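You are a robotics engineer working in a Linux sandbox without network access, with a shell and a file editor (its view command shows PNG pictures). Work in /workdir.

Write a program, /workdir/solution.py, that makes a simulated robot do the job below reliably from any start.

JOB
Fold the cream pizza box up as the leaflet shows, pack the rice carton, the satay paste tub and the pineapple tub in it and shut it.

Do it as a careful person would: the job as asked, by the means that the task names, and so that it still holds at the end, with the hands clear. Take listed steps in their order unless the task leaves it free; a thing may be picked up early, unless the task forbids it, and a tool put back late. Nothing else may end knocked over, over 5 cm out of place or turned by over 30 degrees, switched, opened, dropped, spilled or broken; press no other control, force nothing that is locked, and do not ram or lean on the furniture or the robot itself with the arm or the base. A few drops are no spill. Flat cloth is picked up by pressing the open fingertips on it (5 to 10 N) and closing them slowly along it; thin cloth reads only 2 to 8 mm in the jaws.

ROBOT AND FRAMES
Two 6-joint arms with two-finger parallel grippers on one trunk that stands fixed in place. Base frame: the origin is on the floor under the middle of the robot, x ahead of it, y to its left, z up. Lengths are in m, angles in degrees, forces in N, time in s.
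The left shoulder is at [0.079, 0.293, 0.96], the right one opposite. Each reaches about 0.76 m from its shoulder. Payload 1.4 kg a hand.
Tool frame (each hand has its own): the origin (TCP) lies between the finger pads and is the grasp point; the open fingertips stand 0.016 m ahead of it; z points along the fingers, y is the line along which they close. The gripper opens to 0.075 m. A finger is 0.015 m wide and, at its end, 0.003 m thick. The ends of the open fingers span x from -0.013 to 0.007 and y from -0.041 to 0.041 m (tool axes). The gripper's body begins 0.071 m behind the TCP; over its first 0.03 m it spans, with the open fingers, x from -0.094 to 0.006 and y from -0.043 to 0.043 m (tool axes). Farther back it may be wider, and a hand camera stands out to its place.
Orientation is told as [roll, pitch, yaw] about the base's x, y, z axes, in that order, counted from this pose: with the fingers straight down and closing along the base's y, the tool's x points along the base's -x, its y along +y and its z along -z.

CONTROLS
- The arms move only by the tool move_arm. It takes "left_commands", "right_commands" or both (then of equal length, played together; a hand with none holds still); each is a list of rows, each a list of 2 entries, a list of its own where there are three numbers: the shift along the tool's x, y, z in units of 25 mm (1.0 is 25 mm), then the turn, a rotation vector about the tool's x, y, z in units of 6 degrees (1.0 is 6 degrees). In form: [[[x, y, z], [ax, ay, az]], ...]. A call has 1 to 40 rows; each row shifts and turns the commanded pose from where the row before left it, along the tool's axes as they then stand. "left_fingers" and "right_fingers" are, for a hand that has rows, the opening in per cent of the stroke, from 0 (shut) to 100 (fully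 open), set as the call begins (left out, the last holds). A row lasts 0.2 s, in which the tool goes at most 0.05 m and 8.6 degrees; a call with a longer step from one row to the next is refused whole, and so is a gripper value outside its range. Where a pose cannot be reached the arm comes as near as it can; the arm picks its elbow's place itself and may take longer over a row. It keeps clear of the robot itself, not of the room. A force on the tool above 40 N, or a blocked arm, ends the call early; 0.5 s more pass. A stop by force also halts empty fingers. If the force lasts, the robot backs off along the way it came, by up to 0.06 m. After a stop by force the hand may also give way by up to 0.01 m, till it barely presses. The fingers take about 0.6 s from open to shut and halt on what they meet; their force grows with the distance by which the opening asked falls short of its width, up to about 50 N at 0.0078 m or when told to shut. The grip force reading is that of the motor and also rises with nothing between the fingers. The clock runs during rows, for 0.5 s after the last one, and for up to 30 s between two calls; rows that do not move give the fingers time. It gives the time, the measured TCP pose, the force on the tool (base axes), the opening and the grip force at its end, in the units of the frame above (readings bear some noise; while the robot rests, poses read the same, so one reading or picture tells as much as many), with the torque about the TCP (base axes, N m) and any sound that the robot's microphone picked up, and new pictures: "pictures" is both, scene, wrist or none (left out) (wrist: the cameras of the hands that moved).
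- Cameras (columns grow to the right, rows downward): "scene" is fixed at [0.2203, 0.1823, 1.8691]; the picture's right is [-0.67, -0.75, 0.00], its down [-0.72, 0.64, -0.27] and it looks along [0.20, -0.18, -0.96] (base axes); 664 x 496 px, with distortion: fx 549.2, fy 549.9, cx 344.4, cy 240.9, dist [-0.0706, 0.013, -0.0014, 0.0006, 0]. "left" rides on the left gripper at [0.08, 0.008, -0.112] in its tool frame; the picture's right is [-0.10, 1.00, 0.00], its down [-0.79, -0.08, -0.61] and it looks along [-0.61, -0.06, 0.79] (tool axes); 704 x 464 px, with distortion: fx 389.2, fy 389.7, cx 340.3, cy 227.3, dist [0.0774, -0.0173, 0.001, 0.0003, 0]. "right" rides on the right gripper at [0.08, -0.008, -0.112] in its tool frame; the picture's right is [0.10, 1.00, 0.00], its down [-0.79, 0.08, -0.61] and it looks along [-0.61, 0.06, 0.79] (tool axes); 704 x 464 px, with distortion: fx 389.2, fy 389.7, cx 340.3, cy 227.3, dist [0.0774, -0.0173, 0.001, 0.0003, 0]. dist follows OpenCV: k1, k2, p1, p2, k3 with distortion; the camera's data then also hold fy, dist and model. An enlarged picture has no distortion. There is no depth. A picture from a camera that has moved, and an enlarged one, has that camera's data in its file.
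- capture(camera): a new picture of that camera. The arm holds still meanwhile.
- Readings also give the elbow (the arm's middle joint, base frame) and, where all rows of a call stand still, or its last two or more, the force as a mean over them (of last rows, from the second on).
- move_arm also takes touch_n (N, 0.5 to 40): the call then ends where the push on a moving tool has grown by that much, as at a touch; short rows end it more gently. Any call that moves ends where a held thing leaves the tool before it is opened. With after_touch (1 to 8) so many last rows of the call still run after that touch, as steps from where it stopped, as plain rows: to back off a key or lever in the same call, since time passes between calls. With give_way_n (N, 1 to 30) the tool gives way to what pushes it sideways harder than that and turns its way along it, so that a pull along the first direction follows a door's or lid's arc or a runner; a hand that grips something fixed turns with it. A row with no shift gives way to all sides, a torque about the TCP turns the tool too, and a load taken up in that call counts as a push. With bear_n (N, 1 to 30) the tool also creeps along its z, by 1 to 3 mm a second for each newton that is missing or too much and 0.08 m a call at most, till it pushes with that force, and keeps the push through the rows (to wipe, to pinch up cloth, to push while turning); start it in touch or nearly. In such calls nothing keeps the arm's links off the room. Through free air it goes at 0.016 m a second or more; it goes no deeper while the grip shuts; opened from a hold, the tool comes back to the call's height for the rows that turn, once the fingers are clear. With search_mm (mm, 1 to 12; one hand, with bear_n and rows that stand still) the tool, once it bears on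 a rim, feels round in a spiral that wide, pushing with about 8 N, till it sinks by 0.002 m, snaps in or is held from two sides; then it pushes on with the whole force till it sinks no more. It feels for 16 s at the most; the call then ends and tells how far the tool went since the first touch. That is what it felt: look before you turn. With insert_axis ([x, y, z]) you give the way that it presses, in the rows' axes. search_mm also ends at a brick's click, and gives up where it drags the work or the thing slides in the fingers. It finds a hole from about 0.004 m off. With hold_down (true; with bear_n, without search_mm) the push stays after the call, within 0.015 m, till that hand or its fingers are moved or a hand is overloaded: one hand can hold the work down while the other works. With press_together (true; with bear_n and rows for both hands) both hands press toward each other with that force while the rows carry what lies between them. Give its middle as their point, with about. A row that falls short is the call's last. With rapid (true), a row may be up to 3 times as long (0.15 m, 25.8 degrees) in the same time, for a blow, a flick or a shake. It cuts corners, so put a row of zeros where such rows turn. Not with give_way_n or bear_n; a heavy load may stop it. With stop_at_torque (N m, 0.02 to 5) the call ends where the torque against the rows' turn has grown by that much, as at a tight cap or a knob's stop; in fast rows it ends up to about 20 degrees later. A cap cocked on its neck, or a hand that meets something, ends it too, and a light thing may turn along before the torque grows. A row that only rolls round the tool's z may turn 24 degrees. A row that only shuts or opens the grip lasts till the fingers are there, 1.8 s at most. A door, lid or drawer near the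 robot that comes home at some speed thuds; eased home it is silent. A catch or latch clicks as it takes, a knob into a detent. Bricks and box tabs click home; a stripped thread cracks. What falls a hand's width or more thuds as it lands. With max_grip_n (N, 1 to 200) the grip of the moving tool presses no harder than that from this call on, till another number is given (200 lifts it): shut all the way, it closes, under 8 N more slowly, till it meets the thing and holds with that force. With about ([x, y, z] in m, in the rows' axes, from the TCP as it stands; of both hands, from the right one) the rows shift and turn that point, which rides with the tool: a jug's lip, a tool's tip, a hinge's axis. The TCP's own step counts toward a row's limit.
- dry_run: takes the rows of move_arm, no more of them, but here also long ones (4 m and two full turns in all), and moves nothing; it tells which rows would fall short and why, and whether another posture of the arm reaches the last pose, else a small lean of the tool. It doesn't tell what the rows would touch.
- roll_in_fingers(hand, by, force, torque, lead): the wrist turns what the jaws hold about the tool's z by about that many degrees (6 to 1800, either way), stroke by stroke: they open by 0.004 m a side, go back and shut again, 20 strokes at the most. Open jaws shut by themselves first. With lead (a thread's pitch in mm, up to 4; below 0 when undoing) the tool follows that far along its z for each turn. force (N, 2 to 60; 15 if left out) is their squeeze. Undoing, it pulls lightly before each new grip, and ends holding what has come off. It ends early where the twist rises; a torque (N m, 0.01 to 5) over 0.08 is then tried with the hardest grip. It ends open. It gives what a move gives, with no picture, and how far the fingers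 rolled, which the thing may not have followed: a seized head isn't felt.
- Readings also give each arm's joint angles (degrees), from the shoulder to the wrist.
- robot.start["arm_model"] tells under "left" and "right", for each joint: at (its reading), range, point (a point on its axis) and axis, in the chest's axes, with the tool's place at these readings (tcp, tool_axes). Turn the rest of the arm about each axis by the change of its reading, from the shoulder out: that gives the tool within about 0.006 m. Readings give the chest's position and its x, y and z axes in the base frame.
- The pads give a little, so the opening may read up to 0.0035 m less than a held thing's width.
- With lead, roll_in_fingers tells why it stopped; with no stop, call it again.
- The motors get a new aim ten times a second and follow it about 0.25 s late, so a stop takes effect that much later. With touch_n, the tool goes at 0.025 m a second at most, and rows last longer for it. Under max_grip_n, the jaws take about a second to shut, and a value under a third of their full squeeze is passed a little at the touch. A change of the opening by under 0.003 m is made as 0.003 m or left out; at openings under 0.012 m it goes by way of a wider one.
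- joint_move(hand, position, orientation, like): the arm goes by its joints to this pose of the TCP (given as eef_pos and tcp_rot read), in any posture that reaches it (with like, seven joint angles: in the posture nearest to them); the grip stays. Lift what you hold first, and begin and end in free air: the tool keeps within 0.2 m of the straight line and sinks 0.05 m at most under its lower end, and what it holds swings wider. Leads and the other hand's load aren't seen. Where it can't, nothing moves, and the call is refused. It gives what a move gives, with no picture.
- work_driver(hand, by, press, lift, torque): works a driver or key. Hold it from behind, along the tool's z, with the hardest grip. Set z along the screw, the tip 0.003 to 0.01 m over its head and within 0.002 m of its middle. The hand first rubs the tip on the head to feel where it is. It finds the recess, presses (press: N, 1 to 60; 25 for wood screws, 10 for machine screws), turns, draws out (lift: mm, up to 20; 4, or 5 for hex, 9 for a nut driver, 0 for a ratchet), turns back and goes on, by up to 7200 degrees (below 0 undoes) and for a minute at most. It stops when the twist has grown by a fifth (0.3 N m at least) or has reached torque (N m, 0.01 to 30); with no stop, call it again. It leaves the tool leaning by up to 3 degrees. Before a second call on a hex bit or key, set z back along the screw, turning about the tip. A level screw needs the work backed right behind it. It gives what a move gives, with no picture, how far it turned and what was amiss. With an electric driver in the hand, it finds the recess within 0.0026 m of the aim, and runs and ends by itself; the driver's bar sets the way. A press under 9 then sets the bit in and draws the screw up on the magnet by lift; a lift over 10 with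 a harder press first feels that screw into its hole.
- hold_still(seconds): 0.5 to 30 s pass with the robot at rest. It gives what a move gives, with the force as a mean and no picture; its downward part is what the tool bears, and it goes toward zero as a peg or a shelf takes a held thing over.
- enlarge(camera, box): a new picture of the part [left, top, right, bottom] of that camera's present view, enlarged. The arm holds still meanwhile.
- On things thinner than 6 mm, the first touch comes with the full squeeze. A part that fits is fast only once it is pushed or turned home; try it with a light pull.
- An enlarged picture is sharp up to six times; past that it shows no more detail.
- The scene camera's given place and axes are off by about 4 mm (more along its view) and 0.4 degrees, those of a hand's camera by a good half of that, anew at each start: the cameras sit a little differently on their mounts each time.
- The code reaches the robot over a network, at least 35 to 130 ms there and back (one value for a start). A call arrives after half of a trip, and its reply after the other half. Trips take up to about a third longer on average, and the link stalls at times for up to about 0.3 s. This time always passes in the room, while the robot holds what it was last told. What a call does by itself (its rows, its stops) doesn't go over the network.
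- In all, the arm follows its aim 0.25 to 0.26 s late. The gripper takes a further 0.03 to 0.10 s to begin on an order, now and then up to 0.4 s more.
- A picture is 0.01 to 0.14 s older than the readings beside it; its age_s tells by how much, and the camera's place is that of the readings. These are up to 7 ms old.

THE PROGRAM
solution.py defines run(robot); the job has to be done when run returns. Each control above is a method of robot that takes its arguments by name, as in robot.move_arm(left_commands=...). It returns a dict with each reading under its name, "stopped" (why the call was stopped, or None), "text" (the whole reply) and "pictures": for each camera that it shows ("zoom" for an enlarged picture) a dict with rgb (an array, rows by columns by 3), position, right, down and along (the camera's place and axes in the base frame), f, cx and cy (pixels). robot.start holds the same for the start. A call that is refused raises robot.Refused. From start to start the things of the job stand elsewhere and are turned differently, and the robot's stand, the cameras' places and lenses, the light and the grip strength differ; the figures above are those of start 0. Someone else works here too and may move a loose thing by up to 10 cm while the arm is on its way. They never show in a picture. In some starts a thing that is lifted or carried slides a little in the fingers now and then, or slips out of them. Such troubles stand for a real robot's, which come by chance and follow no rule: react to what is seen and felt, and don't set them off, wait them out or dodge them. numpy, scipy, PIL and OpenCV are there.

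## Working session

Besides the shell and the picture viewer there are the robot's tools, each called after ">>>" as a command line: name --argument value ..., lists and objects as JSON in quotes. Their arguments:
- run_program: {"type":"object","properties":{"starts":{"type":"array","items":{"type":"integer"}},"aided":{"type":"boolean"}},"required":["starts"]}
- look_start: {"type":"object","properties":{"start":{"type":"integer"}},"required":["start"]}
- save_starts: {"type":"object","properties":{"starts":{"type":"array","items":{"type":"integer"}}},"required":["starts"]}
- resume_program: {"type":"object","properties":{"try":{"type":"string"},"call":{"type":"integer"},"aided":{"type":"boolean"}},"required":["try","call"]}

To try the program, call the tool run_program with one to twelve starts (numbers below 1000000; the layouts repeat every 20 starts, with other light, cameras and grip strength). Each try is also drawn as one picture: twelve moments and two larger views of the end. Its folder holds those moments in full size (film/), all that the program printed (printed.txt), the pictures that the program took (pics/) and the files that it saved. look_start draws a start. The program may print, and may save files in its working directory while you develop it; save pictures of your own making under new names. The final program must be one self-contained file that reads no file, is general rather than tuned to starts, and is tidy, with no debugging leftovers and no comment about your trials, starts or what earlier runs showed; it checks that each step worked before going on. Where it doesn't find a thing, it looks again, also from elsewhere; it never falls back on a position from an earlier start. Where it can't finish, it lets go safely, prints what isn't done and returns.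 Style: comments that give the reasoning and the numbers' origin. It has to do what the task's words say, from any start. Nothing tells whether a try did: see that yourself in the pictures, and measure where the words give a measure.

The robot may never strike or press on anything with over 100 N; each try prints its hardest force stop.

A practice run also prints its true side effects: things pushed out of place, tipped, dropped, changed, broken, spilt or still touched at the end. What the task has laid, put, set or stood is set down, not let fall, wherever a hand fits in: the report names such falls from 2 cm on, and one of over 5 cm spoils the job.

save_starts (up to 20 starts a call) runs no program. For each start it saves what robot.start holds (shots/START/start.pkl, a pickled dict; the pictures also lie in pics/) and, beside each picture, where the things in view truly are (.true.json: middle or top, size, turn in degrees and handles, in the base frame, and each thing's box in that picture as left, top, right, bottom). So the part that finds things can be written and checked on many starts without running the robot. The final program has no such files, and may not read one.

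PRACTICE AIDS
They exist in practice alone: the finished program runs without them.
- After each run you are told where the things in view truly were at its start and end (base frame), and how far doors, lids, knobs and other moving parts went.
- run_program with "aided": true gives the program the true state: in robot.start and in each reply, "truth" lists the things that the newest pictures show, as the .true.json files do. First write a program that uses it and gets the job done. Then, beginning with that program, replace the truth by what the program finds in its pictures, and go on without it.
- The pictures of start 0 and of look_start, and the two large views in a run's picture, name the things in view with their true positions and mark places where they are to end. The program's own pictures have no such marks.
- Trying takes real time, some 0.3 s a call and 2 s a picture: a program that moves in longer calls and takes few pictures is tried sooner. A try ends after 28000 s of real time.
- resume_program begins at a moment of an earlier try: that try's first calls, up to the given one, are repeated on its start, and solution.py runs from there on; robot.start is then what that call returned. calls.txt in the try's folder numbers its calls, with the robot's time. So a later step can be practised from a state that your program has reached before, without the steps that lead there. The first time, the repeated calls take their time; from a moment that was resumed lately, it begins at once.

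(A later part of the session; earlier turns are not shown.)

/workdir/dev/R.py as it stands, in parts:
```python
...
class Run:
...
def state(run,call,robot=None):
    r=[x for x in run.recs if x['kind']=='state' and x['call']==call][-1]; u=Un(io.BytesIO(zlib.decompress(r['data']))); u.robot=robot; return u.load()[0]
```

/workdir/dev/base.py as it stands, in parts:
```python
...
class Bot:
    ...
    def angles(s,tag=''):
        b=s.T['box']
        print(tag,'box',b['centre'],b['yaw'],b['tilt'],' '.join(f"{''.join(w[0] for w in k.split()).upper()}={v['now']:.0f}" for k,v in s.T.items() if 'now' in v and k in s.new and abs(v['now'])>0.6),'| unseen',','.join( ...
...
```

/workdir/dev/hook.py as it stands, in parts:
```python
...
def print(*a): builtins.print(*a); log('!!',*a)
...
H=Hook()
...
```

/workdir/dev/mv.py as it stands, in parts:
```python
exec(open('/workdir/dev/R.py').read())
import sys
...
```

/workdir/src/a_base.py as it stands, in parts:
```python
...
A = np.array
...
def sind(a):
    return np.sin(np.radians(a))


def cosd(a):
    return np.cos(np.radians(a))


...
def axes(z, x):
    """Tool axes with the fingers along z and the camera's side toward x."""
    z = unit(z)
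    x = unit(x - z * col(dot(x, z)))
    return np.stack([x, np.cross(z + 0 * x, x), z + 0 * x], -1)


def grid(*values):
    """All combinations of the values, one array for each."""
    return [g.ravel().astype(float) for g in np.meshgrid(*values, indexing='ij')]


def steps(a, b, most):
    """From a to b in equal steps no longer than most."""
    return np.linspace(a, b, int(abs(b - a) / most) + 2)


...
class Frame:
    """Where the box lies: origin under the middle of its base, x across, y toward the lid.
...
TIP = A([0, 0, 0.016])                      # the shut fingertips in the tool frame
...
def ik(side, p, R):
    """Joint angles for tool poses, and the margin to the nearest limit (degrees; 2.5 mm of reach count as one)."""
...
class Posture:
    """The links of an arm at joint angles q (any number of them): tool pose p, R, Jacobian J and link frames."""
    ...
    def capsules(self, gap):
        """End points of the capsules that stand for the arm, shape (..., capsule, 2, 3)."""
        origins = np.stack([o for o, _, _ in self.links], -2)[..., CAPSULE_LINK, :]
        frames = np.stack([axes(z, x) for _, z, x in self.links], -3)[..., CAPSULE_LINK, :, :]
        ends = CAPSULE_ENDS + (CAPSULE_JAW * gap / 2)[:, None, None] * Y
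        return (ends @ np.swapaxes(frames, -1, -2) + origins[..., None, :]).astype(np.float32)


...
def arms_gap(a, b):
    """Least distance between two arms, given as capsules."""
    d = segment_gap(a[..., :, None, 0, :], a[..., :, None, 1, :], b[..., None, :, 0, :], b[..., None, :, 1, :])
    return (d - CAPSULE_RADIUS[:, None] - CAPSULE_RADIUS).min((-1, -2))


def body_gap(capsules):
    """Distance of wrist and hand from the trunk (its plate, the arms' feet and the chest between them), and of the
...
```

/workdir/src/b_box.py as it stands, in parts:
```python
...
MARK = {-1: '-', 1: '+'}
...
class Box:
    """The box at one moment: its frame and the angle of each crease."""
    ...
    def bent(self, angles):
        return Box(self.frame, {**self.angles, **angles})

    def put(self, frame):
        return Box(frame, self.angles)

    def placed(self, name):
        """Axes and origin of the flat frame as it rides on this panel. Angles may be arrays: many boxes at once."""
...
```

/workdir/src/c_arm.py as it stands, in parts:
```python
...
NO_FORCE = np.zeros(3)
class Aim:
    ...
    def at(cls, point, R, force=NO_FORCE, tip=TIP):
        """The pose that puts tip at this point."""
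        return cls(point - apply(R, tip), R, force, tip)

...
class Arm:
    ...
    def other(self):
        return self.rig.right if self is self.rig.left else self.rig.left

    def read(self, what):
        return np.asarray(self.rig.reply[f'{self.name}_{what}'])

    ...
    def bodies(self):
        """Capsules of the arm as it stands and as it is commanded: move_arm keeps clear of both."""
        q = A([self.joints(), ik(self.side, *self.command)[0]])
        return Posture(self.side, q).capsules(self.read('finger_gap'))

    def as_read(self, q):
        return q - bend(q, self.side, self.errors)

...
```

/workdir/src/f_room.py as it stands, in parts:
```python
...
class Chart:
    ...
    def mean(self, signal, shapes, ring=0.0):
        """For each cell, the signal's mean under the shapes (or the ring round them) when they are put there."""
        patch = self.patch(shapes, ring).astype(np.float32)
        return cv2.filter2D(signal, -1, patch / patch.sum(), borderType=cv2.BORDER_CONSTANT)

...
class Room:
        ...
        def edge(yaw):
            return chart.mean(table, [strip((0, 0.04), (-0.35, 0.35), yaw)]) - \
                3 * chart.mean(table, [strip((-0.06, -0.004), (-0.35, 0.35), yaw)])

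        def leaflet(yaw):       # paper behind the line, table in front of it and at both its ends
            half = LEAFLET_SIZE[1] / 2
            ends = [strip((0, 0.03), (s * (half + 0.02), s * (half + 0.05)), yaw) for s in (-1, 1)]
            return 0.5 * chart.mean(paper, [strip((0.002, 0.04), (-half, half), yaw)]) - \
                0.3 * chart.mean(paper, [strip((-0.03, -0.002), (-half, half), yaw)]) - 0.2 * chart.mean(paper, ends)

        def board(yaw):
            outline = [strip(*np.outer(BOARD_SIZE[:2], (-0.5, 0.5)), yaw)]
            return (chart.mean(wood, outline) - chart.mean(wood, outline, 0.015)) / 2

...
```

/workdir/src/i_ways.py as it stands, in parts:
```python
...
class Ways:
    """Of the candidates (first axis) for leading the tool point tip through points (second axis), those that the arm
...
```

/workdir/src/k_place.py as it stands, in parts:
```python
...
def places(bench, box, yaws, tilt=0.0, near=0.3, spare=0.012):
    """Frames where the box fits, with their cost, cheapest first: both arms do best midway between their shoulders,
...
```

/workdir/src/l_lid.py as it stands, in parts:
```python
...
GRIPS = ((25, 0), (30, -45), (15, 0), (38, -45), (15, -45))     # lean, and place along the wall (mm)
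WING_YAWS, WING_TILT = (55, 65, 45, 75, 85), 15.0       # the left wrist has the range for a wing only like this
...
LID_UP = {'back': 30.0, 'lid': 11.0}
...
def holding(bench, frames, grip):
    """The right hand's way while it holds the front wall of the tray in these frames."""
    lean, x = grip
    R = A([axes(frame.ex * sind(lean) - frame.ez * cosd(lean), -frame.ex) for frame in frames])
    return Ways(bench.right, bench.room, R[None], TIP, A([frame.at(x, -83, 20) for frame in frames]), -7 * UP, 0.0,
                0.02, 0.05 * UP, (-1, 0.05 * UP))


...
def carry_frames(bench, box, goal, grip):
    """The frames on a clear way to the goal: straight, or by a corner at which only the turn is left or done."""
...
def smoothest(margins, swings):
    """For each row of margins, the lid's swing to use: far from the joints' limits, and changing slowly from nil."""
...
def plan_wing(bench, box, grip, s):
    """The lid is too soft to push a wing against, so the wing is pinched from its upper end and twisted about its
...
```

```bash
cd /workdir; cat dev/V.py dev/lay.py; cat dev/fake.py; cat src/f_room.py
```

```text
import pickle,glob,time,sys,os,json
os.environ['OMP_NUM_THREADS']='1'
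for _f in sorted(glob.glob('/workdir/src/[a-y]_*.py')): exec(compile(open(_f).read(),_f,'exec'))
np.set_printoptions(precision=3,suppress=True,linewidth=220)
def mont(ims,cols,w,name='/workdir/v/g.png'):
    ims=[cv2.resize(i,(w,int(w*ims[0].shape[0]/ims[0].shape[1])),interpolation=cv2.INTER_AREA) for i in ims]
    while len(ims)%cols: ims.append(ims[0]*0)
    cv2.imwrite(name,np.vstack([np.hstack(ims[k:k+cols]) for k in range(0,len(ims),cols)])[...,::-1])
LAY={0:(.303,(.697,.247),(.762,-.175)),1:(.17,(.615,.24),(.675,-.175)),2:(.16,(.53,.21),(.575,-.206)),3:(.244,(.628,.378),(.612,-.05)),4:(.19,(.59,.28),(.531,-.131)),5:(.297,(.69,.181),(.8,-.22)),6:(.19,(.51,.26),(.516,-.175)),7:(.26,(.737,.372),(.628,-.037)),8:(.256,(.666,.287),(.644,-.137)),9:(.2,(.56,.35),(.497,-.066)),10:(.17,(.553,.325),(.544,-.097)),11:(.215,(.725,.172),(.628,-.237)),12:(.247,(.728,.194),(.678,-.228)),13:(.303,(.731,.21),(.74,-.21)),14:(.2,(.625,.21),(.61,-.206)),15:(.315,(.8,.144),(.697,-.262)),16:(.16,(.572,.397),(.556,-.034)),17:(.25,(.753,.153),(.637,-.253)),18:(.284,(.744,.319),(.697,-.106)),19:(.17,(.65,.153),(.55,-.253))}
def truth0(s):
    T={}
    for c in ('scene','left','right'):
        t=json.load(open(f'/workdir/shots/{s}/pics/000_{c}.true.json')); t=t['things'] if isinstance(t,dict) else t
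        for x in t: T[x['name']]=x
    return T
BOARD={0:(.489,-.174,-34),1:(.375,-.138,-127),2:(.364,-.222,89),3:(.455,-.117,86),4:(.323,-.188,-75),5:(.488,-.268,-66),6:(.344,-.106,139),7:(.428,-.134,-138),8:(.421,-.142,156),9:(.296,-.184,132),10:(.404,-.243,-145),11:(.379,-.275,95),12:(.52,-.186,157),13:(.476,-.233,-151),14:(.454,-.256,-99),15:(.487,-.256,-117),16:(.305,-.115,20),17:(.482,-.232,-133),18:(.576,-.072,-14),19:(.293,-.165,79)}
BLANK={0:(.525,.201,5),1:(.347,.187,35),2:(.286,.045,-3),3:(.443,.187,-1),4:(.346,.159,-24),5:(.455,.017,31),6:(.266,.206,28),7:(.481,.209,27),8:(.403,.192,30),9:(.286,.176,-17),10:(.329,.076,18),11:(.484,.032,5),12:(.405,.131,32),13:(.555,.2,17),14:(.385,.036,-4),15:(.535,.075,31),16:(.326,.243,6),17:(.419,.192,-14),18:(.477,.255,19),19:(.381,.211,-9)}
# offline harness: perfect kinematics, looks return the expected angles
exec(open('/workdir/dev/V.py').read()); exec(open('/workdir/dev/lay.py').read())
import inspect,traceback
class Fake:
    class Refused(Exception): pass
    def __init__(s,n):
        s.start=pickle.load(open(f'/workdir/shots/{n}/start.pkl','rb')); s.r=dict(s.start); s.t=0; s.calls=0; s.pics=0; s.worst=1; s.notes=[]
        s.pose={h:(A(s.r[h+'_eef_pos']),Rotation.from_euler('xyz',s.r[h+'_tcp_rot'],degrees=True).as_matrix()@DOWN) for h in SIDE}
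    def rep(s,dt):
        s.t+=dt+.1; s.calls+=1; s.r=dict(s.r,t=s.t,text='',stopped=None)
        for h,(p,R) in s.pose.items():
            s.r[h+'_eef_pos']=p; s.r[h+'_tcp_rot']=Rotation.from_matrix(R@DOWN).as_euler('xyz',degrees=True)
        return s.r
    def move_arm(s,**k):
        n=0; P={}
        for h in SIDE:
            rows=k.get(h+'_commands'); P[h]=[s.pose[h]]
            if rows:
                n=len(rows); assert 0<n<=40
                for a,b in rows:
                    assert norm(A(a))*.025<=.05 and norm(A(b))*6<=8.6,(a,b)
                    p,R=s.pose[h]; s.pose[h]=(p+R@A(a)*.025,R@turn(A(b)*6)); P[h].append(s.pose[h])
                if h+'_fingers' in k: s.r[h+'_finger_gap']=k[h+'_fingers']*STROKE/100
        C={}
        for h in SIDE:
            q,m=ik(SIDE[h],A([p for p,R in P[h]]),A([R for p,R in P[h]])); C[h]=Posture(SIDE[h],q).capsules(s.r[h+'_finger_gap'])
            if m.min()<-1.8: s.notes.append(f'{where()} {h} margin {m.min():.1f}')
            if body_gap(C[h]).min()<-.002: s.notes.append(f'{where()} {h} trunk {body_gap(C[h]).min():.3f}')
        g=arms_gap(C['left'],C['right']).min()
        if g<0: s.notes.append(f'{where()} arms {g:.3f}')
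        return s.rep(.2*n+.5)
    def joint_move(s,hand,position,orientation,like): return s.rep(1)
    def hold_still(s,seconds): return s.rep(seconds)
def where(): return '/'.join(f.function for f in inspect.stack()[::-1] if '/src/' in f.filename and f.function not in ('<lambda>','insist','bend_to','_play','move'))
class Dummy: pass
def take(self,arm=None,of=None):
    v=Dummy(); self.rig.robot.pics+=1; self.rig.robot.t+=.1
    v.camera=carried(self.mounts[arm],(np.zeros(3),np.eye(3)),arm.read_pose()) if arm else self.scene
    return v
Bench.take=take
def calibrate(self,count,rough):
    rim=np.vstack([self.box.at(name, flat[~crease]) for name, (flat, _, crease) in EDGES.items()])
    for arm in self.arms:
        self.rest(arm.other); self.tour(arm,rim,count)
Bench.calibrate=calibrate
def find_blank(self): self.box=Box(Frame(*BLANK[self.n]))
Bench.find_blank=find_blank
def set_room(room,n):
    e,a,b=LAY[n]; a,b=A(a),A(b); d=a-b; T=truth0(n)
    room.edge=Frame(e,0,0); room.leaflet=Frame(*(a+b)/2,np.degrees(np.arctan2(-d[0],d[1]))); room.board=Frame(*BOARD[n])
    for it,y in zip(room.items,(1,-1,0)):
        t=T.get(it.name)
        if t: it.frame=Frame(*t['centre'][:2],t['yaw'])
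        else: it.frame=None
    known=[(it,y) for it,y in zip(room.items,(1,-1,0)) if it.frame and y]
    sg=np.sign(room.board.local(known[0][0].frame.origin)[1])*known[0][1] if known else 1
    for it,y in zip(room.items,(1,-1,0)):
        if not it.frame: it.frame=Frame(*room.board.at(0,86*y*sg,0)[:2],BOARD[n][2])
def find_room(self,views): set_room(self.room,self.n)
Bench.find_room=find_room
Bench.spot=lambda self,item,view,within: True
Bench.track=lambda self,views,box,doubts: box
Bench.confirm=lambda self,*a,**k: None
_grip=Arm.grip
def grip(self,opening,*a,**k):
    g=_grip(self,opening,*a,**k); f=inspect.stack()[1]
    if opening==0:
        g={'take_tray':.01,'pinch_card':.002,'pack':.05}.get(f.function,g); self.rig.robot.r[self.name+'_finger_gap']=g
        if f.function=='roll_front': self.rig.clicks+=1
    return g
Arm.grip=grip
Arm.settle=lambda self,*a,**k: self.move(self.aim)
def lead(self,aims,*a,**k):
    for aim in aims: self.move(aim,step=.02); self.rig.robot.t+=.8
    return 0
Arm.lead=lead
_read=Arm.read
Arm.read=lambda self,what: np.zeros(3) if what=='ft_force' else _read(self,what)
VERB=int(os.environ.get('VERB',0))
def timed(name):
    f=globals()[name]
    def g(bench,*a,**k):
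        t=time.process_time(); t0=bench.rig.robot.t
        try: return f(bench,*a,**k)
        finally:
            if VERB or name in ('slide','carry'): LOG.append(f'   {name}{a if name not in ("slide","carry") else ""} cpu {time.process_time()-t:.1f} sim {bench.rig.robot.t-t0:.0f} -> {bench.box.frame.place}')
    globals()[name]=g
for nm in 'slide tip_blank raise_side fold_ear lift_front roll_front raise_lid fold_wing fold_flap carry pack shut'.split(): timed(nm)
_print=print
def print(*a): LOG.append('   ! '+' '.join(map(str,a))+' @'+where())
def trial(n,first=0):
    global LOG,B; LOG=[]; r=Fake(n); B=b=Bench(r); b.n=n; t=time.process_time(); res='ok'
    try:
        for st in STAGES:
            t1=time.process_time(); st(b); LOG.append(f'  {st.__name__} t={r.t:.0f} cpu={time.process_time()-t1:.0f}')
    except Exception as e:
        res=f'FAIL {st.__name__} {type(e).__name__} {e}'
        if not isinstance(e,(Setback,GiveUp)) or VERB: LOG.append(traceback.format_exc()[-900:])
    _print(f'== {n} {res} sim {r.t:.0f} cpu {time.process_time()-t:.0f} calls {r.calls} pics {r.pics}'); _print('\n'.join(LOG+['   # '+x for x in r.notes[:8]]),flush=True)
if __name__=='__main__' and len(sys.argv)>1:
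    for n in sys.argv[1:]: trial(int(n))


# ---------------------------------------------------------------------------------------------------- the room

class Chart:
    """A square of the table as cells seen from above, for finding things that may be anywhere in it."""

    def __init__(self, middle, half, cell):
        self.cell, self.middle, offsets = cell, A(middle[:2]), np.arange(-half, half + 1e-6, cell)
        self.xy = self.middle + np.stack(np.meshgrid(offsets, offsets, indexing='ij'), -1)

    def read(self, view, image, height):
        return view.read(image, view.camera.project(np.dstack([self.xy, np.full(self.xy.shape[:2], height)])))

    def fused(self, views, image_of, height):
        """The mean over the views that see each cell; nil where none does."""
        total = sum(self.read(view, image_of(view) * view.open, height) for view in views)
        return total / np.maximum(sum(self.read(view, view.open, height) for view in views), 0.5)

    def patch(self, shapes, grow=0.0):
        """Mask of these convex outlines (m, about its middle), or of a ring of this width round them."""
        size = int((max(abs(shape[:, :2]).max() for shape in shapes) + grow) / self.cell) + 2
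        inside = np.zeros((2 * size + 1,) * 2, np.uint8)
        for shape in shapes:
            corners = ((shape[:, 1::-1] / self.cell + size) * 16).round().astype(np.int32)
            cv2.fillConvexPoly(inside, cv2.convexHull(corners), 1, shift=4)
        return (inside == 0) & (cv2.distanceTransform(1 - inside, cv2.DIST_L2, 3) <= grow / self.cell) if grow else inside

    def mean(self, signal, shapes, ring=0.0):
        """For each cell, the signal's mean under the shapes (or the ring round them) when they are put there."""
        patch = self.patch(shapes, ring).astype(np.float32)
        return cv2.filter2D(signal, -1, patch / patch.sum(), borderType=cv2.BORDER_CONSTANT)

    def within(self, distance):
        return norm(self.xy - self.middle) < distance

    def best(self, score_at, yaws, allowed):
        """The best score in the maps that score_at gives for each yaw, and its place, to a fraction of a cell."""
        allowed = np.pad(allowed[1:-1, 1:-1], 1)
        score, yaw = max(((score_at(yaw), yaw) for yaw in yaws), key=lambda tried: tried[0][allowed].max())
        i, j = np.unravel_index(np.where(allowed, score, -9).argmax(), score.shape)
        shift = [np.clip((c - a) / (2 * max(2 * b - a - c, 1e-6)), -0.5, 0.5)
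                 for a, b, c in (score[i - 1:i + 2, j], score[i, j - 1:j + 2])]
        return float(score[i, j]), Frame(*self.xy[i, j] + self.cell * A(shift), yaw)


def strip(x, y, yaw):
    return block(x, y, (0,)) @ turn(UP, yaw).T


def seek_box(views, box, swing, within):
    """Finds the box, folded as it is, within this distance and turn of where it was. Returns it and a score to 1."""
    chart, level = Chart(box.frame.place, min(within + 0.36, 0.7), 0.004), TABLE + CARD / 1000
    signals = [chart.read(view, 1.0 * view.card - view.table, level) for view in views]

    def score_at(yaw):
        solids, total = box.put(box.frame.moved(dyaw=yaw)).solids(), 0
        for view, signal in zip(views, signals):
            eye = view.camera.position
            shadows = [(eye + (s - eye) * col((eye[2] - level) / np.maximum(eye[2] - s[:, 2], (eye[2] - level) / 2)))
                       [:, :2] - chart.middle for s in solids]
            total = total + chart.mean(signal, shadows) - chart.mean(signal, shadows, 0.025)
        return total / (2 * len(views))

    score, found = chart.best(score_at, np.arange(-swing, swing + 1, 3), chart.within(within))
    return box.put(Frame(*found.place + [0, 0, *box.frame.place[2:]])), score


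def blank_in(view, box):
    """The flat blank, moved by up to a centimetre so that it fits this view."""
    return refine([view], box, {}, (0.01, 0.01, 3, 0), (0, 0), (8, 5, 3, 2), shades=False)[0]


class Item:
    """A thing to pack. It is found by the white label on its top, and told from the others by the hue round it."""

    def __init__(self, name, size, label, rim, spot):
        self.name, self.size, self.label, self.rim, self.spot = name, A(size), label, A(rim), spot
        self.round = size[0] == size[1]
        self.frame, self.foot, self.packed = None, TABLE + BOARD_SIZE[2], False

    def seek(self, view, near, within, foot):
        """Its place in one view, were it standing at the height foot, and a score up to 1."""
        chart, top = Chart(near, within + 0.07, 0.002), foot + self.size[2]
        blue, seen = chart.read(view, view.light + view.hue[..., 1], top), chart.read(view, view.open, top)
        hue = chart.read(view, view.hue, top)

        def score_at(yaw):
            label = [self.label @ turn(UP, yaw).T]
            contrast = chart.mean(blue, label) - chart.mean(blue, label, 0.005)
            off_hue = np.maximum(norm(chart.mean(hue, label) - LABEL_HUE) - 0.1, 0) * 4 + \
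                np.maximum(norm(chart.mean(hue, label, 0.005) - self.rim) - 0.25, 0) * 3
            return np.tanh(contrast / 0.7) - off_hue - 2 * np.maximum(0.95 - chart.mean(seen, label, 0.005), 0)

        allowed = chart.within(within)
        score, frame = chart.best(score_at, [0] if self.round else np.arange(0, 180, 6), allowed)
        return (score, frame) if self.round else chart.best(score_at, frame.place[2] + np.arange(-4, 5), allowed)


# Sizes (m) and hues as the pictures show them. The spots (box frame, mm) leave 16 mm or more between the things.
BOARD_SIZE, LEAFLET_SIZE, LEAFLET_LEAN = A([0.15, 0.25, 0.009]), A([0.193, 0.42, 0.265]), 20
TUB_LABEL = heading(np.arange(0, 360, 15)) * 0.0185
ITEMS = [('rice carton', (0.11, 0.05, 0.03), block((-0.047, 0.047), (-0.018, 0.018), (0,)), (-0.1, -0.25), (0, 38)),
         ('satay paste tub', (0.052, 0.052, 0.033), TUB_LABEL, (0.48, -0.05), (-34, -30)),
         ('pineapple tub', (0.052, 0.052, 0.033), TUB_LABEL, (0.4, -0.85), (34, -30))]


def block_gap(points, frame, size, foot=TABLE):
    """Distance of points from an upright block."""
    beyond = abs(frame.local(points) / 1000 - UP * (foot - TABLE + size[2] / 2)) - size / 2
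    return norm(np.maximum(beyond, 0)) + np.minimum(beyond.max(-1), 0)


class Room:
    """What lies round the box. Edge and leaflet are frames whose x points away from the robot."""

    def __init__(self):
        self.edge = self.board = None
        self.leaflet = Frame(0.46, 0, 0)        # till it is seen, the arms keep to the near part of their reach
        self.items = [Item(*item) for item in ITEMS]

    def survey(self, views, blank):
        """Finds the table's near edge, the leaflet's foot and the board; returns what is still missing."""
        chart = Chart((0.5, 0.05), 0.6, 0.004)
        table = np.max([chart.read(view, view.table & view.open, TABLE) for view in views], 0)
        paper = chart.fused(views, lambda view: 1.0 - view.like(BOARD_HUE, 0.11) - 2.0 * view.table, TABLE)
        flat = blank.frame.local(np.dstack([chart.xy, np.full(table.shape, TABLE)]))
        paper[np.max([panel.depth(flat) for panel in PANELS.values()], 0) > -6] = -0.5
        wood = chart.fused(views, lambda view: 1.0 * view.like(BOARD_HUE, 0.11) - view.table, TABLE + BOARD_SIZE[2])

        def edge(yaw):
            return chart.mean(table, [strip((0, 0.04), (-0.35, 0.35), yaw)]) - \
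                3 * chart.mean(table, [strip((-0.06, -0.004), (-0.35, 0.35), yaw)])

        def leaflet(yaw):       # paper behind the line, table in front of it and at both its ends
            half = LEAFLET_SIZE[1] / 2
            ends = [strip((0, 0.03), (s * (half + 0.02), s * (half + 0.05)), yaw) for s in (-1, 1)]
            return 0.5 * chart.mean(paper, [strip((0.002, 0.04), (-half, half), yaw)]) - \
                0.3 * chart.mean(paper, [strip((-0.03, -0.002), (-half, half), yaw)]) - 0.2 * chart.mean(paper, ends)

        def board(yaw):
            outline = [strip(*np.outer(BOARD_SIZE[:2], (-0.5, 0.5)), yaw)]
            return (chart.mean(wood, outline) - chart.mean(wood, outline, 0.015)) / 2

        missing, ahead = [], chart.xy[..., 0]       # the wall behind the table is beyond reach, and is left out
        for name, score_at, yaws, allowed, least in (
                ('edge', edge, np.arange(-3, 4), ahead < 0.45, 0.2),
                ('leaflet', leaflet, np.arange(-24, 25, 1.5), (ahead > 0.4) & (ahead < 0.85), 0.55),
                ('board', board, np.arange(0, 180, 3), chart.within(0.55), 0.55)):
            score, frame = chart.best(score_at, yaws, allowed)
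            if score > least:
                setattr(self, name, frame)
            else:
                missing.append(name)
        return missing

    def gap(self, points, but=None):
        """Distance of points from the leaflet (taken as endless sideways), the board and the things but one."""
        x, _, z = np.moveaxis(self.leaflet.local(points) / 1000, -1, 0)
        gaps = [np.maximum(z * sind(LEAFLET_LEAN) - x * cosd(LEAFLET_LEAN), z - LEAFLET_SIZE[2])]
        gaps += [block_gap(points, self.board, BOARD_SIZE)] if self.board else []
        gaps += [block_gap(points, item.frame, item.size, item.foot) for item in self.items
                 if item.frame and item is not but and not item.packed]
        return np.min(gaps, 0)

    def box_gap(self, box):
        """Least distance of the box from all that, and from the trunk's plate."""
        points = box.cloud()
        return min(self.gap(points).min(), block_gap(points, Frame(0, 0, 0), A([0.33, 0.9, 0.07]), 0.8).min())

    def inside(self, points):
        """How far points lie inside the table's edge."""
        return self.edge.local(points)[..., 0] / 1000
```

```bash
cd /workdir; cat > /tmp/a1.py <<'E'
exec(open('/workdir/dev/R.py').read())
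r=Run('078_start0'); b=state(r,592); box=b.box
print(box.frame.place,{k:round(v) for k,v in box.angles.items()}, b.room.edge.place,b.room.leaflet.place,b.room.board.place)
ahead=box.bent(LID_UP)
print(b.left.errors[:12],b.right.errors[:12])
for grip in GRIPS[:2]:
    print(grip,len(holding(b,[box.frame],grip).cost))
    n=0; tried=[]
    for f,c in places(b,ahead,WING_YAWS,WING_TILT,0.1):
        if not all(abs((f.place - other.place) / [0.025, 0.03, 6, 1]).max() > 1 for other in tried): continue
        tried.append(f)
        h=len(holding(b,[f],grip).cost); res=[]
        if h:
            for s in (1,-1):
                try: res.append(round(plan_wing(b,ahead.put(f),grip,s)[0].cost,1))
                except NoWay: res.append(None)
            try: carry_frames(b,ahead,f,grip); res.append('carry')
            except NoWay: res.append('nocarry')
        print(f.place,h,res); n+=1
        if n>30: break
E
time python3 /tmp/a1.py
```

```text
[ 0.411  0.158 -7.129  0.   ] {'front': 89, 'top': 83, 'inner': 96, 'back': 20, 'lid': -1, 'flap': 0, 'side-': 90, 'front ear-': 90, 'back ear-': 89, 'wing-': 1, 'side+': 89, 'front ear+': 90, 'back ear+': 91, 'wing+': 1} [ 0.292  0.289 -1.     0.   ] [ 0.731  0.057 10.5    0.   ] [  0.476  -0.169 147.      0.   ]
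[-0.275  0.268  0.543  1.237  0.07  -2.745  0.    -0.086 -0.248  0.428 -0.844  0.003] [-1.077 -0.555  0.033  1.607 -2.217  3.455 -0.     0.239  0.135  0.499  0.321 -0.001]
(25, 0) 1
[ 0.4    0.055 55.    15.   ] 1 [np.float64(3.3), None, 'carry']
[ 0.4    0.068 65.    15.   ] 1 [np.float64(5.7), None, 'carry']
[ 0.4    0.092 55.    15.   ] 1 [np.float64(4.4), None, 'carry']
[ 0.4    0.055 45.    15.   ] 1 [None, None, 'carry']
[ 0.4    0.105 65.    15.   ] 0 []
[ 0.4    0.092 45.    15.   ] 1 [None, None, 'carry']
[ 0.4   0.13 55.   15.  ] 1 [None, None, 'carry']
[ 0.4   0.08 75.   15.  ] 0 []
[ 0.43   0.092 55.    15.   ] 0 []
[ 0.4   0.08 85.   15.  ] 0 []
[ 0.4    0.143 65.    15.   ] 0 []
[ 0.43  0.13 55.   15.  ] 0 []
[ 0.4   0.13 45.   15.  ] 1 [None, None, 'carry']
[ 0.43   0.105 65.    15.   ] 0 []
[ 0.4    0.118 75.    15.   ] 0 []
[ 0.43  0.08 45.   15.  ] 1 [None, None, 'carry']
[ 0.4    0.168 55.    15.   ] 0 []
[ 0.4    0.118 85.    15.   ] 0 []
[ 0.43   0.118 45.    15.   ] 1 [None, None, 'carry']
[ 0.43   0.143 65.    15.   ] 0 []
[ 0.43   0.092 75.    15.   ] 0 []
[ 0.43   0.168 55.    15.   ] 0 []
[ 0.43  0.08 85.   15.  ] 0 []
[ 0.4    0.168 45.    15.   ] 1 [None, None, 'carry']
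[ 0.4   0.18 65.   15.  ] 0 []
[ 0.4    0.155 75.    15.   ] 0 []
[ 0.46   0.118 55.    15.   ] 0 []
[ 0.43  0.13 75.   15.  ] 0 []
[ 0.43   0.155 45.    15.   ] 0 []
[ 0.46   0.092 65.    15.   ] 0 []
[ 0.43   0.118 85.    15.   ] 0 []
(30, -45) 1
[ 0.4    0.055 55.    15.   ] 1 [np.float64(3.3), None, 'carry']
[ 0.4    0.068 65.    15.   ] 1 [np.float64(3.4), None, 'carry']
[ 0.4    0.092 55.    15.   ] 1 [np.float64(4.2), None, 'carry']
[ 0.4    0.055 45.    15.   ] 1 [None, None, 'carry']
[ 0.4    0.105 65.    15.   ] 1 [np.float64(3.4), None, 'carry']
[ 0.4    0.092 45.    15.   ] 1 [None, None, 'carry']
[ 0.4   0.13 55.   15.  ] 1 [None, None, 'carry']
[ 0.4   0.08 75.   15.  ] 1 [None, None, 'carry']
[ 0.43   0.092 55.    15.   ] 1 [np.float64(4.1), None, 'carry']
[ 0.4   0.08 85.   15.  ] 0 []
[ 0.4    0.143 65.    15.   ] 1 [np.float64(4.3), None, 'carry']
[ 0.43  0.13 55.   15.  ] 1 [None, None, 'carry']
[ 0.4   0.13 45.   15.  ] 1 [None, None, 'carry']
[ 0.43   0.105 65.    15.   ] 1 [np.float64(4.1), None, 'carry']
[ 0.4    0.118 75.    15.   ] 1 [None, None, 'carry']
[ 0.43  0.08 45.   15.  ] 1 [None, None, 'carry']
[ 0.4    0.168 55.    15.   ] 1 [None, None, 'carry']
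[ 0.4    0.118 85.    15.   ] 0 []
[ 0.43   0.118 45.    15.   ] 1 [None, None, 'carry']
[ 0.43   0.143 65.    15.   ] 1 [np.float64(6.6), None, 'carry']
[ 0.43   0.092 75.    15.   ] 0 []
[ 0.43   0.168 55.    15.   ] 1 [None, None, 'carry']
[ 0.43  0.08 85.   15.  ] 0 []
[ 0.4    0.168 45.    15.   ] 1 [None, None, 'carry']
[ 0.4   0.18 65.   15.  ] 1 [None, None, 'carry']
[ 0.4    0.155 75.    15.   ] 0 []
[ 0.46   0.118 55.    15.   ] 1 [None, None, 'carry']
[ 0.43  0.13 75.   15.  ] 0 []
[ 0.43   0.155 45.    15.   ] 1 [None, None, 'carry']
[ 0.46   0.092 65.    15.   ] 0 []
[ 0.43   0.118 85.    15.   ] 0 []
real	0m7.553s
user	0m6.588s
sys	0m0.184s
```

```bash
cd /workdir; cat > /tmp/a2.py <<'E'
exec(open('/workdir/dev/R.py').read())
r=Run('078_start0'); b=state(r,592); box=b.box
ahead=box.bent(LID_UP)
def dbg(bench, box, grip, s, lean=30):
    angles, swings = steps(min(box['wing' + MARK[s]], 100), 168, 8), np.arange(-24, 25, 6.)
    swung = box.bent({'back': box['back'] + 0.55 * swings, 'lid': box['lid'] + 0.45 * swings})
    across, along, normal = np.moveaxis(swung.placed('lid')[0], -1, 0)
    wing = s * across * cosd(angles)[:, None, None] + normal * sind(angles)[:, None, None]
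    R = axes(-along * cosd(lean) - wing * sind(lean), -wing)
    points = swung.at('lid', (s * 77, 264.5, 1.5)) + 0.029 * wing
    q, margins = ik(bench.left.side, points - R @ TIP, R)
    bg=1000 * body_gap(Posture(bench.left.side, q).capsules(0.01))
    m = np.minimum(margins, bg + 5)
    path = np.arange(len(angles)), smoothest(m, swings)
    np.set_printoptions(precision=0,suppress=True)
    print(s,'swing',swings[path[1]]); print('marg',margins[path]); print('body',bg[path]); print(q[path][[0,5,10,15,-1]])
    R=R[path]; sprung=int(np.searchsorted(angles, 89))
    for P,RR in ((points[path][0]-0.05*R[0,:,2],R[0]),(points[path][sprung]-0.06*R[sprung,:,2],R[sprung])):
        qq,mm=ik(1,P-RR@TIP,RR); print('end',qq,mm, 1000*body_gap(Posture(1,bench.left.as_read(qq)).capsules(.034)))
    print('bodyread',1000*body_gap(Posture(1,bench.left.as_read(q[path])).capsules(.034)))
    ways = Ways(bench.left, bench.room, R[None], TIP, points[path], NO_FORCE, 0.1 * abs(swings[path[1]]).mean(), 0.034, -0.05 * R[0, :, 2], (sprung, -0.06 * R[sprung, :, 2]))
    print(len(ways.cost))
    if len(ways.cost):
        h=holding(bench,[box.frame],grip)
        print(1000*arms_gap(ways.bodies[0,0],h.bodies[0,0,1]), 1000*arms_gap(ways.bodies[0,1],h.bodies[0,1,1]))
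for f in (Frame(.4,.055,55,15),Frame(.4,.09,65,15)):
    for s in (1,-1): dbg(b,ahead.put(f),(30,-45),s)
E
time python3 /tmp/a2.py
```

```text
1 swing [ 0.  0.  0.  0.  0. -6. -6. -6. -6. -6.  0.  0.  0.  0.  0.  0.  0.  0.  0.  0.  0.  0.]
marg [25. 23. 21. 20. 19. 24. 24. 24. 24. 25. 19. 20. 21. 23. 24. 26. 28. 31. 33. 36. 39. 37.]
body [61. 63. 65. 66. 68. 40. 41. 42. 43. 43. 72. 71. 70. 69. 68. 67. 65. 63. 61. 59. 49. 39.]
[[-20.   9. 119.  63.  47.  20.]
 [ -7.   5. 113.  64.  61.  -1.]
 [ 16.   6. 102.  69.  84. -11.]
 [ 37.  -2. 113.  62. 105. -25.]
 [ 59. -16. 138.  46. 128. -49.]]
end [-27.  10. 110.  77.  49.  11.] 11.004169541975727 69.74182724952698
end [ 25.   3.  92.  81.  92. -16.] 7.465904916570679 82.54663348197937
bodyread [65. 67. 68. 70. 71. 42. 43. 43. 43. 42. 71. 69. 68. 66. 64. 62. 60. 57. 55. 52. 50. 41.]
1
[311. 272. 269. 266. 262. 259. 266. 257. 247. 237. 227. 201. 195. 191. 188. 187. 177. 171. 170. 173. 181. 193. 208. 204.] [310. 268. 265. 262. 258. 254. 262. 258. 251. 243. 235. 203. 190. 181. 176. 175. 175. 168. 166. 169. 176. 187. 202. 198.]
-1 swing [ 0.  6. 12.  6.  0.  0. -6. -6. -6. -6.  0.  0.  0.  0.  0.  0.  0.  0.  0.  0.  0.  0.]
marg [24. 18. 10. 14. 18. 17. 23. 23. 24. 25. 19. 20. 21. 23. 25. 27. 29. 32. 34. 37. 40. 35.]
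body [-33. -23.  20.  15.  10.  31.  13.  14.  16.  18.  42.  43.  45.  45.  46.  47.  47.  47.  46.  46.  45.  38.]
[[ 92.  12. 116.  64. 132. -18.]
 [ 75.  12. 102.  71. 115.  -1.]
 [ 56.   7. 101.  69.  96.  13.]
 [ 36.  -2. 113.  61.  75.  27.]
 [ 14. -18. 140.  44.  53.  52.]]
end [ 98.  13. 107.  78. 131. -10.] 9.730720506887792 -33.0
end [47.  3. 92. 80. 88. 18.] 7.534976062895225 63.78836381435394
bodyread [-33. -25.  18.  14.   9.  27.   7.   9.  11.  13.  38.  40.  42.  44.  46.  47.  48.  48.  49.  49.  49.  41.]
0
1 swing [0. 0. 0. 0. 0. 0. 0. 0. 0. 0. 0. 0. 0. 0. 0. 0. 0. 0. 0. 0. 0. 0.]
marg [27. 26. 24. 23. 22. 21. 20. 20. 20. 20. 20. 20. 21. 21. 22. 23. 24. 26. 27. 29. 31. 33.]
body [43. 45. 47. 49. 50. 51. 53. 54. 54. 55. 55. 55. 55. 54. 54. 53. 52. 51. 49. 47. 37. 26.]
[[-29.  -1. 130.  61.  47.  22.]
 [ -9.   0. 115.  67.  64.   8.]
 [ 13.  -1. 110.  68.  84.  -4.]
 [ 36.  -5. 116.  65. 106. -15.]
 [ 63. -12. 135.  55. 129. -32.]]
end [-37.   0. 120.  76.  49.  11.] 11.934286751272168 31.841833472251892
end [23. -3. 98. 81. 93. -8.] 7.044134857083463 66.49064719676971
bodyread [38. 45. 49. 50. 52. 53. 53. 54. 54. 54. 54. 53. 52. 51. 50. 48. 47. 45. 43. 42. 35. 27.]
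1
[311. 272. 269. 266. 262. 259. 252. 243. 232. 220. 209. 201. 195. 189. 186. 175. 166. 160. 158. 161. 169. 176. 183. 201.] [310. 267. 264. 261. 257. 253. 250. 245. 238. 229. 213. 198. 186. 178. 173. 173. 164. 156. 154. 156. 163. 168. 175. 195.]
-1 swing [0. 6. 6. 0. 0. 0. 0. 0. 0. 0. 0. 0. 0. 0. 0. 0. 0. 0. 0. 0. 0. 0.]
marg [16. 11. 10. 13. 13. 13. 13. 14. 15. 16. 18. 19. 22. 24. 26. 29. 32. 35. 38. 39. 34. 28.]
body [-33.  -7.  12.   5.  21.  23.  25.  26.  28.  29.  31.  32.  32.  33.  33.  33.  33.  33.  32.  31.  30.  20.]
[[ 89.  19. 108.  72. 130.  -9.]
 [ 73.  15.  98.  75. 114.   7.]
 [ 55.   6. 102.  70.  96.  21.]
 [ 35.  -7. 118.  59.  77.  37.]
 [ 14. -29. 147.  41.  56.  65.]]
end [ 95.  20.  98.  85. 128.  -2.] 2.7841310604838867 -33.0
end [47.  1. 94. 80. 89. 27.] 7.916542344092207 55.06179678440094
bodyread [-33.  -9.  10.   3.  15.  17.  19.  21.  23.  26.  28.  29.  31.  33.  34.  35.  35.  36.  36.  35.  33.  24.]
0
real	0m1.030s
user	0m0.884s
sys	0m0.080s
```

```bash
cd /workdir; cat > /tmp/a3.py <<'E'
exec(open('/workdir/dev/R.py').read())
TRAY={n:90 for n in ('side-','side+','front','top','inner','front ear-','front ear+','back ear-','back ear+')}
def marg(side,P,R,gap):
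    q,m=ik(side,P-R@TIP,R); return np.minimum(m,1000*body_gap(Posture(side,q).capsules(gap))/2+3)
def wing(box,s,lean):
    angles, swings = np.linspace(0,168,11), np.arange(-24, 25, 12.)
    swung = box.bent({'back': box['back'] + 0.55 * swings, 'lid': box['lid'] + 0.45 * swings})
    across, along, normal = np.moveaxis(swung.placed('lid')[0], -1, 0)
    wing = s * across * cosd(angles)[:, None, None] + normal * sind(angles)[:, None, None]
    R = axes(-along * cosd(lean) - wing * sind(lean), -wing)
    P = swung.at('lid', (s * 77, 264.5, 1.5)) + 0.029 * wing
    m0=marg(1,P[0,2]-A([[0],[.045]])*R[0,2,:,2],R[0,2]+np.zeros((2,1,1)),.034).min()
    if m0<5: return m0
    m=marg(1,P,R,.01); m[5]=np.minimum(m[5],marg(1,P[5]-.05*R[5,:,:,2],R[5],.03))
    t=np.full(5,-99.); t[2]=m0
    for row in m[1:]: t=np.minimum(row,np.max([t,np.r_[t[1:],-99],np.r_[-99,t[:-1]]],0))
    return t.max()
G=list(zip(*grid(np.arange(.32,.53,.04),np.arange(-.04,.3,.05),(35,45,55,65,75,85,95),(0,10,20,30))))
out={}
for g in G:
    b=Box(Frame(*g),{**TRAY,**LID_UP}); f=b.frame
    h=[]
    for lean,x in ((0,0),(15,0),(25,0),(30,-45),(38,-45),(15,-45),(-15,0)):
        R=axes(f.ex*sind(lean)-f.ez*cosd(lean),-f.ex); h.append(ik(-1,f.at(x,-83,20)-R@TIP,R)[1])
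    for lean,x in ((0,0),(15,0),(25,0)):
        R=axes(-f.ex*sind(lean)-f.ez*cosd(lean),f.ex); h.append(ik(-1,f.at(x,-83,20)-R@TIP,R)[1])
    out[g]=(A(h),A([[wing(b,s,l) for l in (20,30,40)] for s in (1,-1)]))
pickle.dump(out,open('/tmp/wing.pkl','wb'))
E
time python3 /tmp/a3.py; cat > /tmp/a4.py <<'E'
import pickle,numpy as np
o=pickle.load(open('/tmp/wing.pkl','rb')); K=np.array(list(o)); H=np.array([v[0] for v in o.values()]); W=np.array([v[1] for v in o.values()])
for li,l in enumerate((20,30,40)):
  for si,s in enumerate('+-'):
    print('lean',l,'wing',s,{t:int(((np.minimum(W[:,si,li],H.max(1))>9)&(K[:,3]==t)).sum()) for t in (0,10,20,30)})
for si,s in enumerate('+-'):
    print('wing',s,'best margin/yaw/tilt/lean; rows x, cols y',np.unique(K[:,1]).round(2))
    for x in np.unique(K[:,0]):
        row=''
        for y in np.unique(K[:,1]):
            i=np.flatnonzero((K[:,0]==x)&(K[:,1]==y)); m=np.minimum(W[i,si],H[i].max(1)[:,None]); a,b=np.unravel_index(m.argmax(),m.shape)
            row+=f'{m.max():4.0f}/{K[i[a],2]:.0f}/{K[i[a],3]:2.0f}/{(20,30,40)[b]} '
        print(f'{x:.2f}',row)
E
python3 /tmp/a4.py
```

```text
lean 20 wing + {0: 41, 10: 63, 20: 51, 30: 13}
lean 20 wing - {0: 0, 10: 7, 20: 31, 30: 30}
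lean 30 wing + {0: 31, 10: 39, 20: 32, 30: 7}
lean 30 wing - {0: 0, 10: 3, 20: 22, 30: 11}
lean 40 wing + {0: 21, 10: 22, 20: 12, 30: 0}
lean 40 wing - {0: 0, 10: 0, 20: 7, 30: 0}
wing + best margin/yaw/tilt/lean; rows x, cols y [-0.04  0.01  0.06  0.11  0.16  0.21  0.26]
0.32   16/45/20/20   13/45/20/20    9/35/10/20    6/45/10/20    5/55/10/20    3/65/10/20    2/75/10/20 
0.36   26/35/10/20   17/35/10/20   13/35/ 0/20    9/45/10/20    7/55/10/20    6/65/10/20    5/75/10/20 
0.40   27/35/ 0/20   25/35/ 0/20   18/45/10/20   15/45/ 0/20   11/55/10/20    9/65/10/20    4/65/10/20 
0.44   30/55/10/20   26/45/10/20   27/45/ 0/20   21/55/10/20   19/55/ 0/20   10/55/ 0/20    1/65/ 0/20 
0.48   36/45/ 0/20   33/45/ 0/20   27/55/10/20   24/55/ 0/20   21/55/ 0/20   10/55/ 0/20   -2/55/ 0/20 
0.52   36/45/ 0/20   33/55/ 0/30   29/55/ 0/20   20/55/ 0/20   10/55/ 0/20   -1/55/ 0/20  -14/55/ 0/20 
wing - best margin/yaw/tilt/lean; rows x, cols y [-0.04  0.01  0.06  0.11  0.16  0.21  0.26]
0.32   -8/35/30/20   -8/35/30/20   -8/35/30/20   -8/35/30/20   -7/65/30/20   -8/65/30/20  -10/75/30/20 
0.36    2/35/30/20    2/35/30/20    2/35/30/20    2/35/30/20   -1/45/30/20   -4/65/30/20   -6/65/30/20 
0.40    4/35/30/20    4/35/30/20    4/35/30/20    4/35/30/20    4/35/30/20    5/35/30/20    1/45/30/20 
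0.44   15/35/30/20   17/35/30/20   18/35/30/20   16/35/30/20   13/45/30/20   11/45/30/20    4/45/30/20 
0.48   24/35/20/20   24/35/20/20   24/35/20/20   20/45/20/20   18/45/30/20   13/45/30/20    3/45/30/20 
0.52   33/35/20/20   28/35/20/30   26/45/20/20   20/45/20/20   12/45/20/20    4/35/30/40   -9/45/20/20 
real	0m12.479s
user	0m11.860s
sys	0m0.116s
```

```bash
cd /workdir; cat > /tmp/a3.py <<'E'
exec(open('/workdir/dev/R.py').read())
TRAY={n:90 for n in ('side-','side+','front','top','inner','front ear-','front ear+','back ear-','back ear+')}
def marg(side,P,R,gap):
    q,m=ik(side,P-R@TIP,R); return np.minimum(m,1000*body_gap(Posture(side,q).capsules(gap))/2+3)
def wing(box,s,lean,a0,a1):
    angles, swings = np.linspace(a0,a1,int((a1-a0)/17)+1), np.arange(-24, 25, 12.); k=np.argmin(abs(angles-.58*(a1-14)))
    swung = box.bent({'back': box['back'] + 0.55 * swings, 'lid': box['lid'] + 0.45 * swings})
    across, along, normal = np.moveaxis(swung.placed('lid')[0], -1, 0)
    wing = s * across * cosd(angles)[:, None, None] + normal * sind(angles)[:, None, None]
    R = axes(-along * cosd(lean) - wing * sind(lean), -wing)
    P = swung.at('lid', (s * 77, 264.5, 1.5)) + 0.029 * wing
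    m0=marg(1,P[0,2]-A([[0],[.04]])*R[0,2,:,2],R[0,2]+np.zeros((2,1,1)),.034).min()
    if m0<5: return m0
    m=marg(1,P,R,.01); m[k]=np.minimum(m[k],marg(1,P[k]-.04*R[k,:,:,2],R[k],.03))
    t=np.full(5,-99.); t[2]=m0
    for row in m[1:]: t=np.minimum(row,np.max([t,np.r_[t[1:],-99],np.r_[-99,t[:-1]]],0))
    return t.max()
G=list(zip(*grid(np.arange(.32,.49,.04),np.arange(-.04,.27,.05),(5,15,25,35,45,55,65,75,85,95),(0,10,20,30))))
out={}
OPT=[(1,30,0,168),(-1,30,0,168),(1,5,0,105),(1,30,50,168),(-1,5,0,105),(-1,30,50,168)]
for g in G:
    b=Box(Frame(*g),{**TRAY,**LID_UP}); f=b.frame
    h=[]
    for lean,x in ((0,0),(15,0),(25,0),(30,-45),(38,-45),(15,-45),(-15,0)):
        R=axes(f.ex*sind(lean)-f.ez*cosd(lean),-f.ex); h.append(ik(-1,f.at(x,-83,20)-R@TIP,R)[1])
    out[g]=(A(h),A([wing(b,*o) for o in OPT]))
pickle.dump((OPT,out),open('/tmp/wing.pkl','wb'))
E
time python3 /tmp/a3.py; cat > /tmp/a4.py <<'E'
import pickle,numpy as np
OPT,o=pickle.load(open('/tmp/wing.pkl','rb')); K=np.array(list(o)); H=np.array([v[0] for v in o.values()]); W=np.array([v[1] for v in o.values()])
for si,s in enumerate(OPT):
    if si==1: continue
    print(s,np.unique(K[:,1]).round(2))
    for x in np.unique(K[:,0]):
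        row=''
        for y in np.unique(K[:,1]):
            i=np.flatnonzero((K[:,0]==x)&(K[:,1]==y)); m=np.minimum(W[i,si],H[i].max(1)); a=m.argmax()
            row+=f'{m.max():4.0f}/{K[i[a],2]:2.0f}/{K[i[a],3]:2.0f} '
        print(f'{x:.2f}',row)
E
python3 /tmp/a4.py; cat dev/x_trunk.py | head -40
```

```text
(1, 30, 0, 168) [-0.04  0.01  0.06  0.11  0.16  0.21  0.26]
0.32   17/35/10   10/55/20    8/45/10    3/55/10    2/55/ 0    1/75/10    0/85/10 
0.36   21/45/10   16/45/10    9/45/10    8/55/10    6/65/10    2/65/ 0    0/75/10 
0.40   21/35/ 0   17/45/10   15/65/20   10/55/10    9/65/10    7/75/10    2/75/ 0 
0.44   27/45/ 0   25/45/ 0   19/55/10   17/55/ 0   12/65/10   10/65/ 0    1/65/ 0 
0.48   33/45/ 0   25/55/10   25/55/ 0   18/55/ 0   13/65/ 0    2/65/ 0  -11/65/ 0 
(1, 5, 0, 105) [-0.04  0.01  0.06  0.11  0.16  0.21  0.26]
0.32   30/15/ 0   26/15/ 0   17/45/20   16/25/ 0   14/35/ 0    9/45/10    8/55/10 
0.36   35/15/ 0   29/25/10   26/25/ 0   18/55/20   16/35/ 0   15/45/ 0   11/55/10 
0.40   38/25/ 0   37/25/ 0   30/35/10   27/35/ 0   21/45/10   18/45/ 0   17/55/ 0 
0.44   42/35/10   37/35/10   37/35/ 0   30/45/10   31/45/ 0   21/45/ 0   10/45/ 0 
0.48   44/35/10   39/35/ 0   39/45/10   34/45/ 0   31/45/ 0   18/45/ 0    4/45/10 
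(1, 30, 50, 168) [-0.04  0.01  0.06  0.11  0.16  0.21  0.26]
0.32   23/25/ 0   12/45/10   11/45/10    6/45/10    3/45/10    4/65/10    2/45/ 0 
0.36   21/35/ 0   23/35/ 0   12/55/10   11/55/10    8/65/10    4/65/10    4/75/10 
0.40   27/35/ 0   22/35/ 0   19/45/ 0   12/65/10   12/75/10    8/65/10    4/65/10 
0.44   28/45/ 0   27/45/ 0   23/45/ 0   18/55/ 0   18/55/ 0   14/65/ 0    4/55/ 0 
0.48   32/45/ 0   27/45/ 0   24/55/ 0   26/55/ 0   19/55/ 0   11/55/ 0   -2/55/ 0 
(-1, 5, 0, 105) [-0.04  0.01  0.06  0.11  0.16  0.21  0.26]
0.32    8/ 5/30    2/15/30    2/15/30    2/25/30    2/ 5/ 0    2/15/ 0    2/25/ 0 
0.36   14/15/30   13/15/30    5/65/30    5/65/30    7/65/30    4/65/30    2/15/ 0 
0.40   20/25/30   18/25/30   16/35/30   13/45/30   11/55/30    8/55/30    5/55/30 
0.44   21/25/30   19/35/30   18/35/30   16/45/30   15/55/30   11/45/30    2/55/20 
0.48   31/45/20   31/45/20   31/45/20   28/45/20   17/45/30    7/45/30   -6/ 5/ 0 
(-1, 30, 50, 168) [-0.04  0.01  0.06  0.11  0.16  0.21  0.26]
0.32    4/ 5/20    4/ 5/20    4/ 5/20    2/ 5/20    2/ 5/20   -0/15/20   -2/25/20 
0.36   14/15/20   10/15/20    9/25/20    5/35/20    4/ 5/20    4/15/20    4/25/20 
0.40   21/25/10   18/25/10   12/35/10   10/45/10    9/55/10    5/65/10    5/35/20 
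0.44   21/25/10   21/35/10   19/55/10   15/65/10   12/65/10    8/55/20    4/35/30 
0.48   29/25/10   23/25/ 0   21/45/10   21/55/10   18/45/10   10/45/10    4/45/10 
def run(robot):
    rig=Rig(robot); rng=np.random.default_rng(1); out=[]
    for arm in rig.arms: arm.get_in_step()
    for arm in rig.arms:
        for a in sorted(rig.arms,key=lambda a:-a.side*a.command[0][1]):
            a.move(Aim(A([.28,(.15 if a is arm else .5)*a.side,.95]),DOWN),opening=.075)
        for gap in (.075,0):
            arm.grip(gap); n=0
            while n<260:
                R=turn(heading(rng.random()*360),rng.random()*60)@turn(UP,rng.random()*360)@DOWN
                end=A([.10,rng.uniform(-.25,.42)*arm.side,rng.uniform(.745,.9)]); d=unit(X+UP*rng.choice([0,0,.6])); P=end+d*col(np.arange(.30,0,-.004))
                q,m=ik(arm.side,P,R+np.zeros((len(P),3,3))); g=trunk_gap(Posture(arm.side,q).capsules(gap)); k=np.argmax(g<.04)
                if g[0]<.05 or k+18>len(P) or m[:k+18].min()<2 or g[k:k+18].min()>-.01: continue
                way=[(P[0],R),(P[k],R)]+[(p,R) for p in P[k+1:k+18]]; q0=ik(arm.side,*arm.command)[0]; M=Posture(arm.side,np.linspace(q0,q[0],8)[1:-1]); way=list(zip(M.p,M.R))+way
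                rows=[[((b-a)@Q/.025).tolist(),(turned(Q,S)/6).tolist()] for (a,Q),(b,S) in zip([arm.command]+way,way)]
                try: r=robot.dry_run(**{arm.name+'_commands':rows})
                except robot.Refused as e: continue
                n+=1; out.append((arm.side,gap,way,r['text']))
    pickle.dump(out,open('dry.pkl','wb'))
real	0m13.787s
user	0m13.209s
sys	0m0.111s
```

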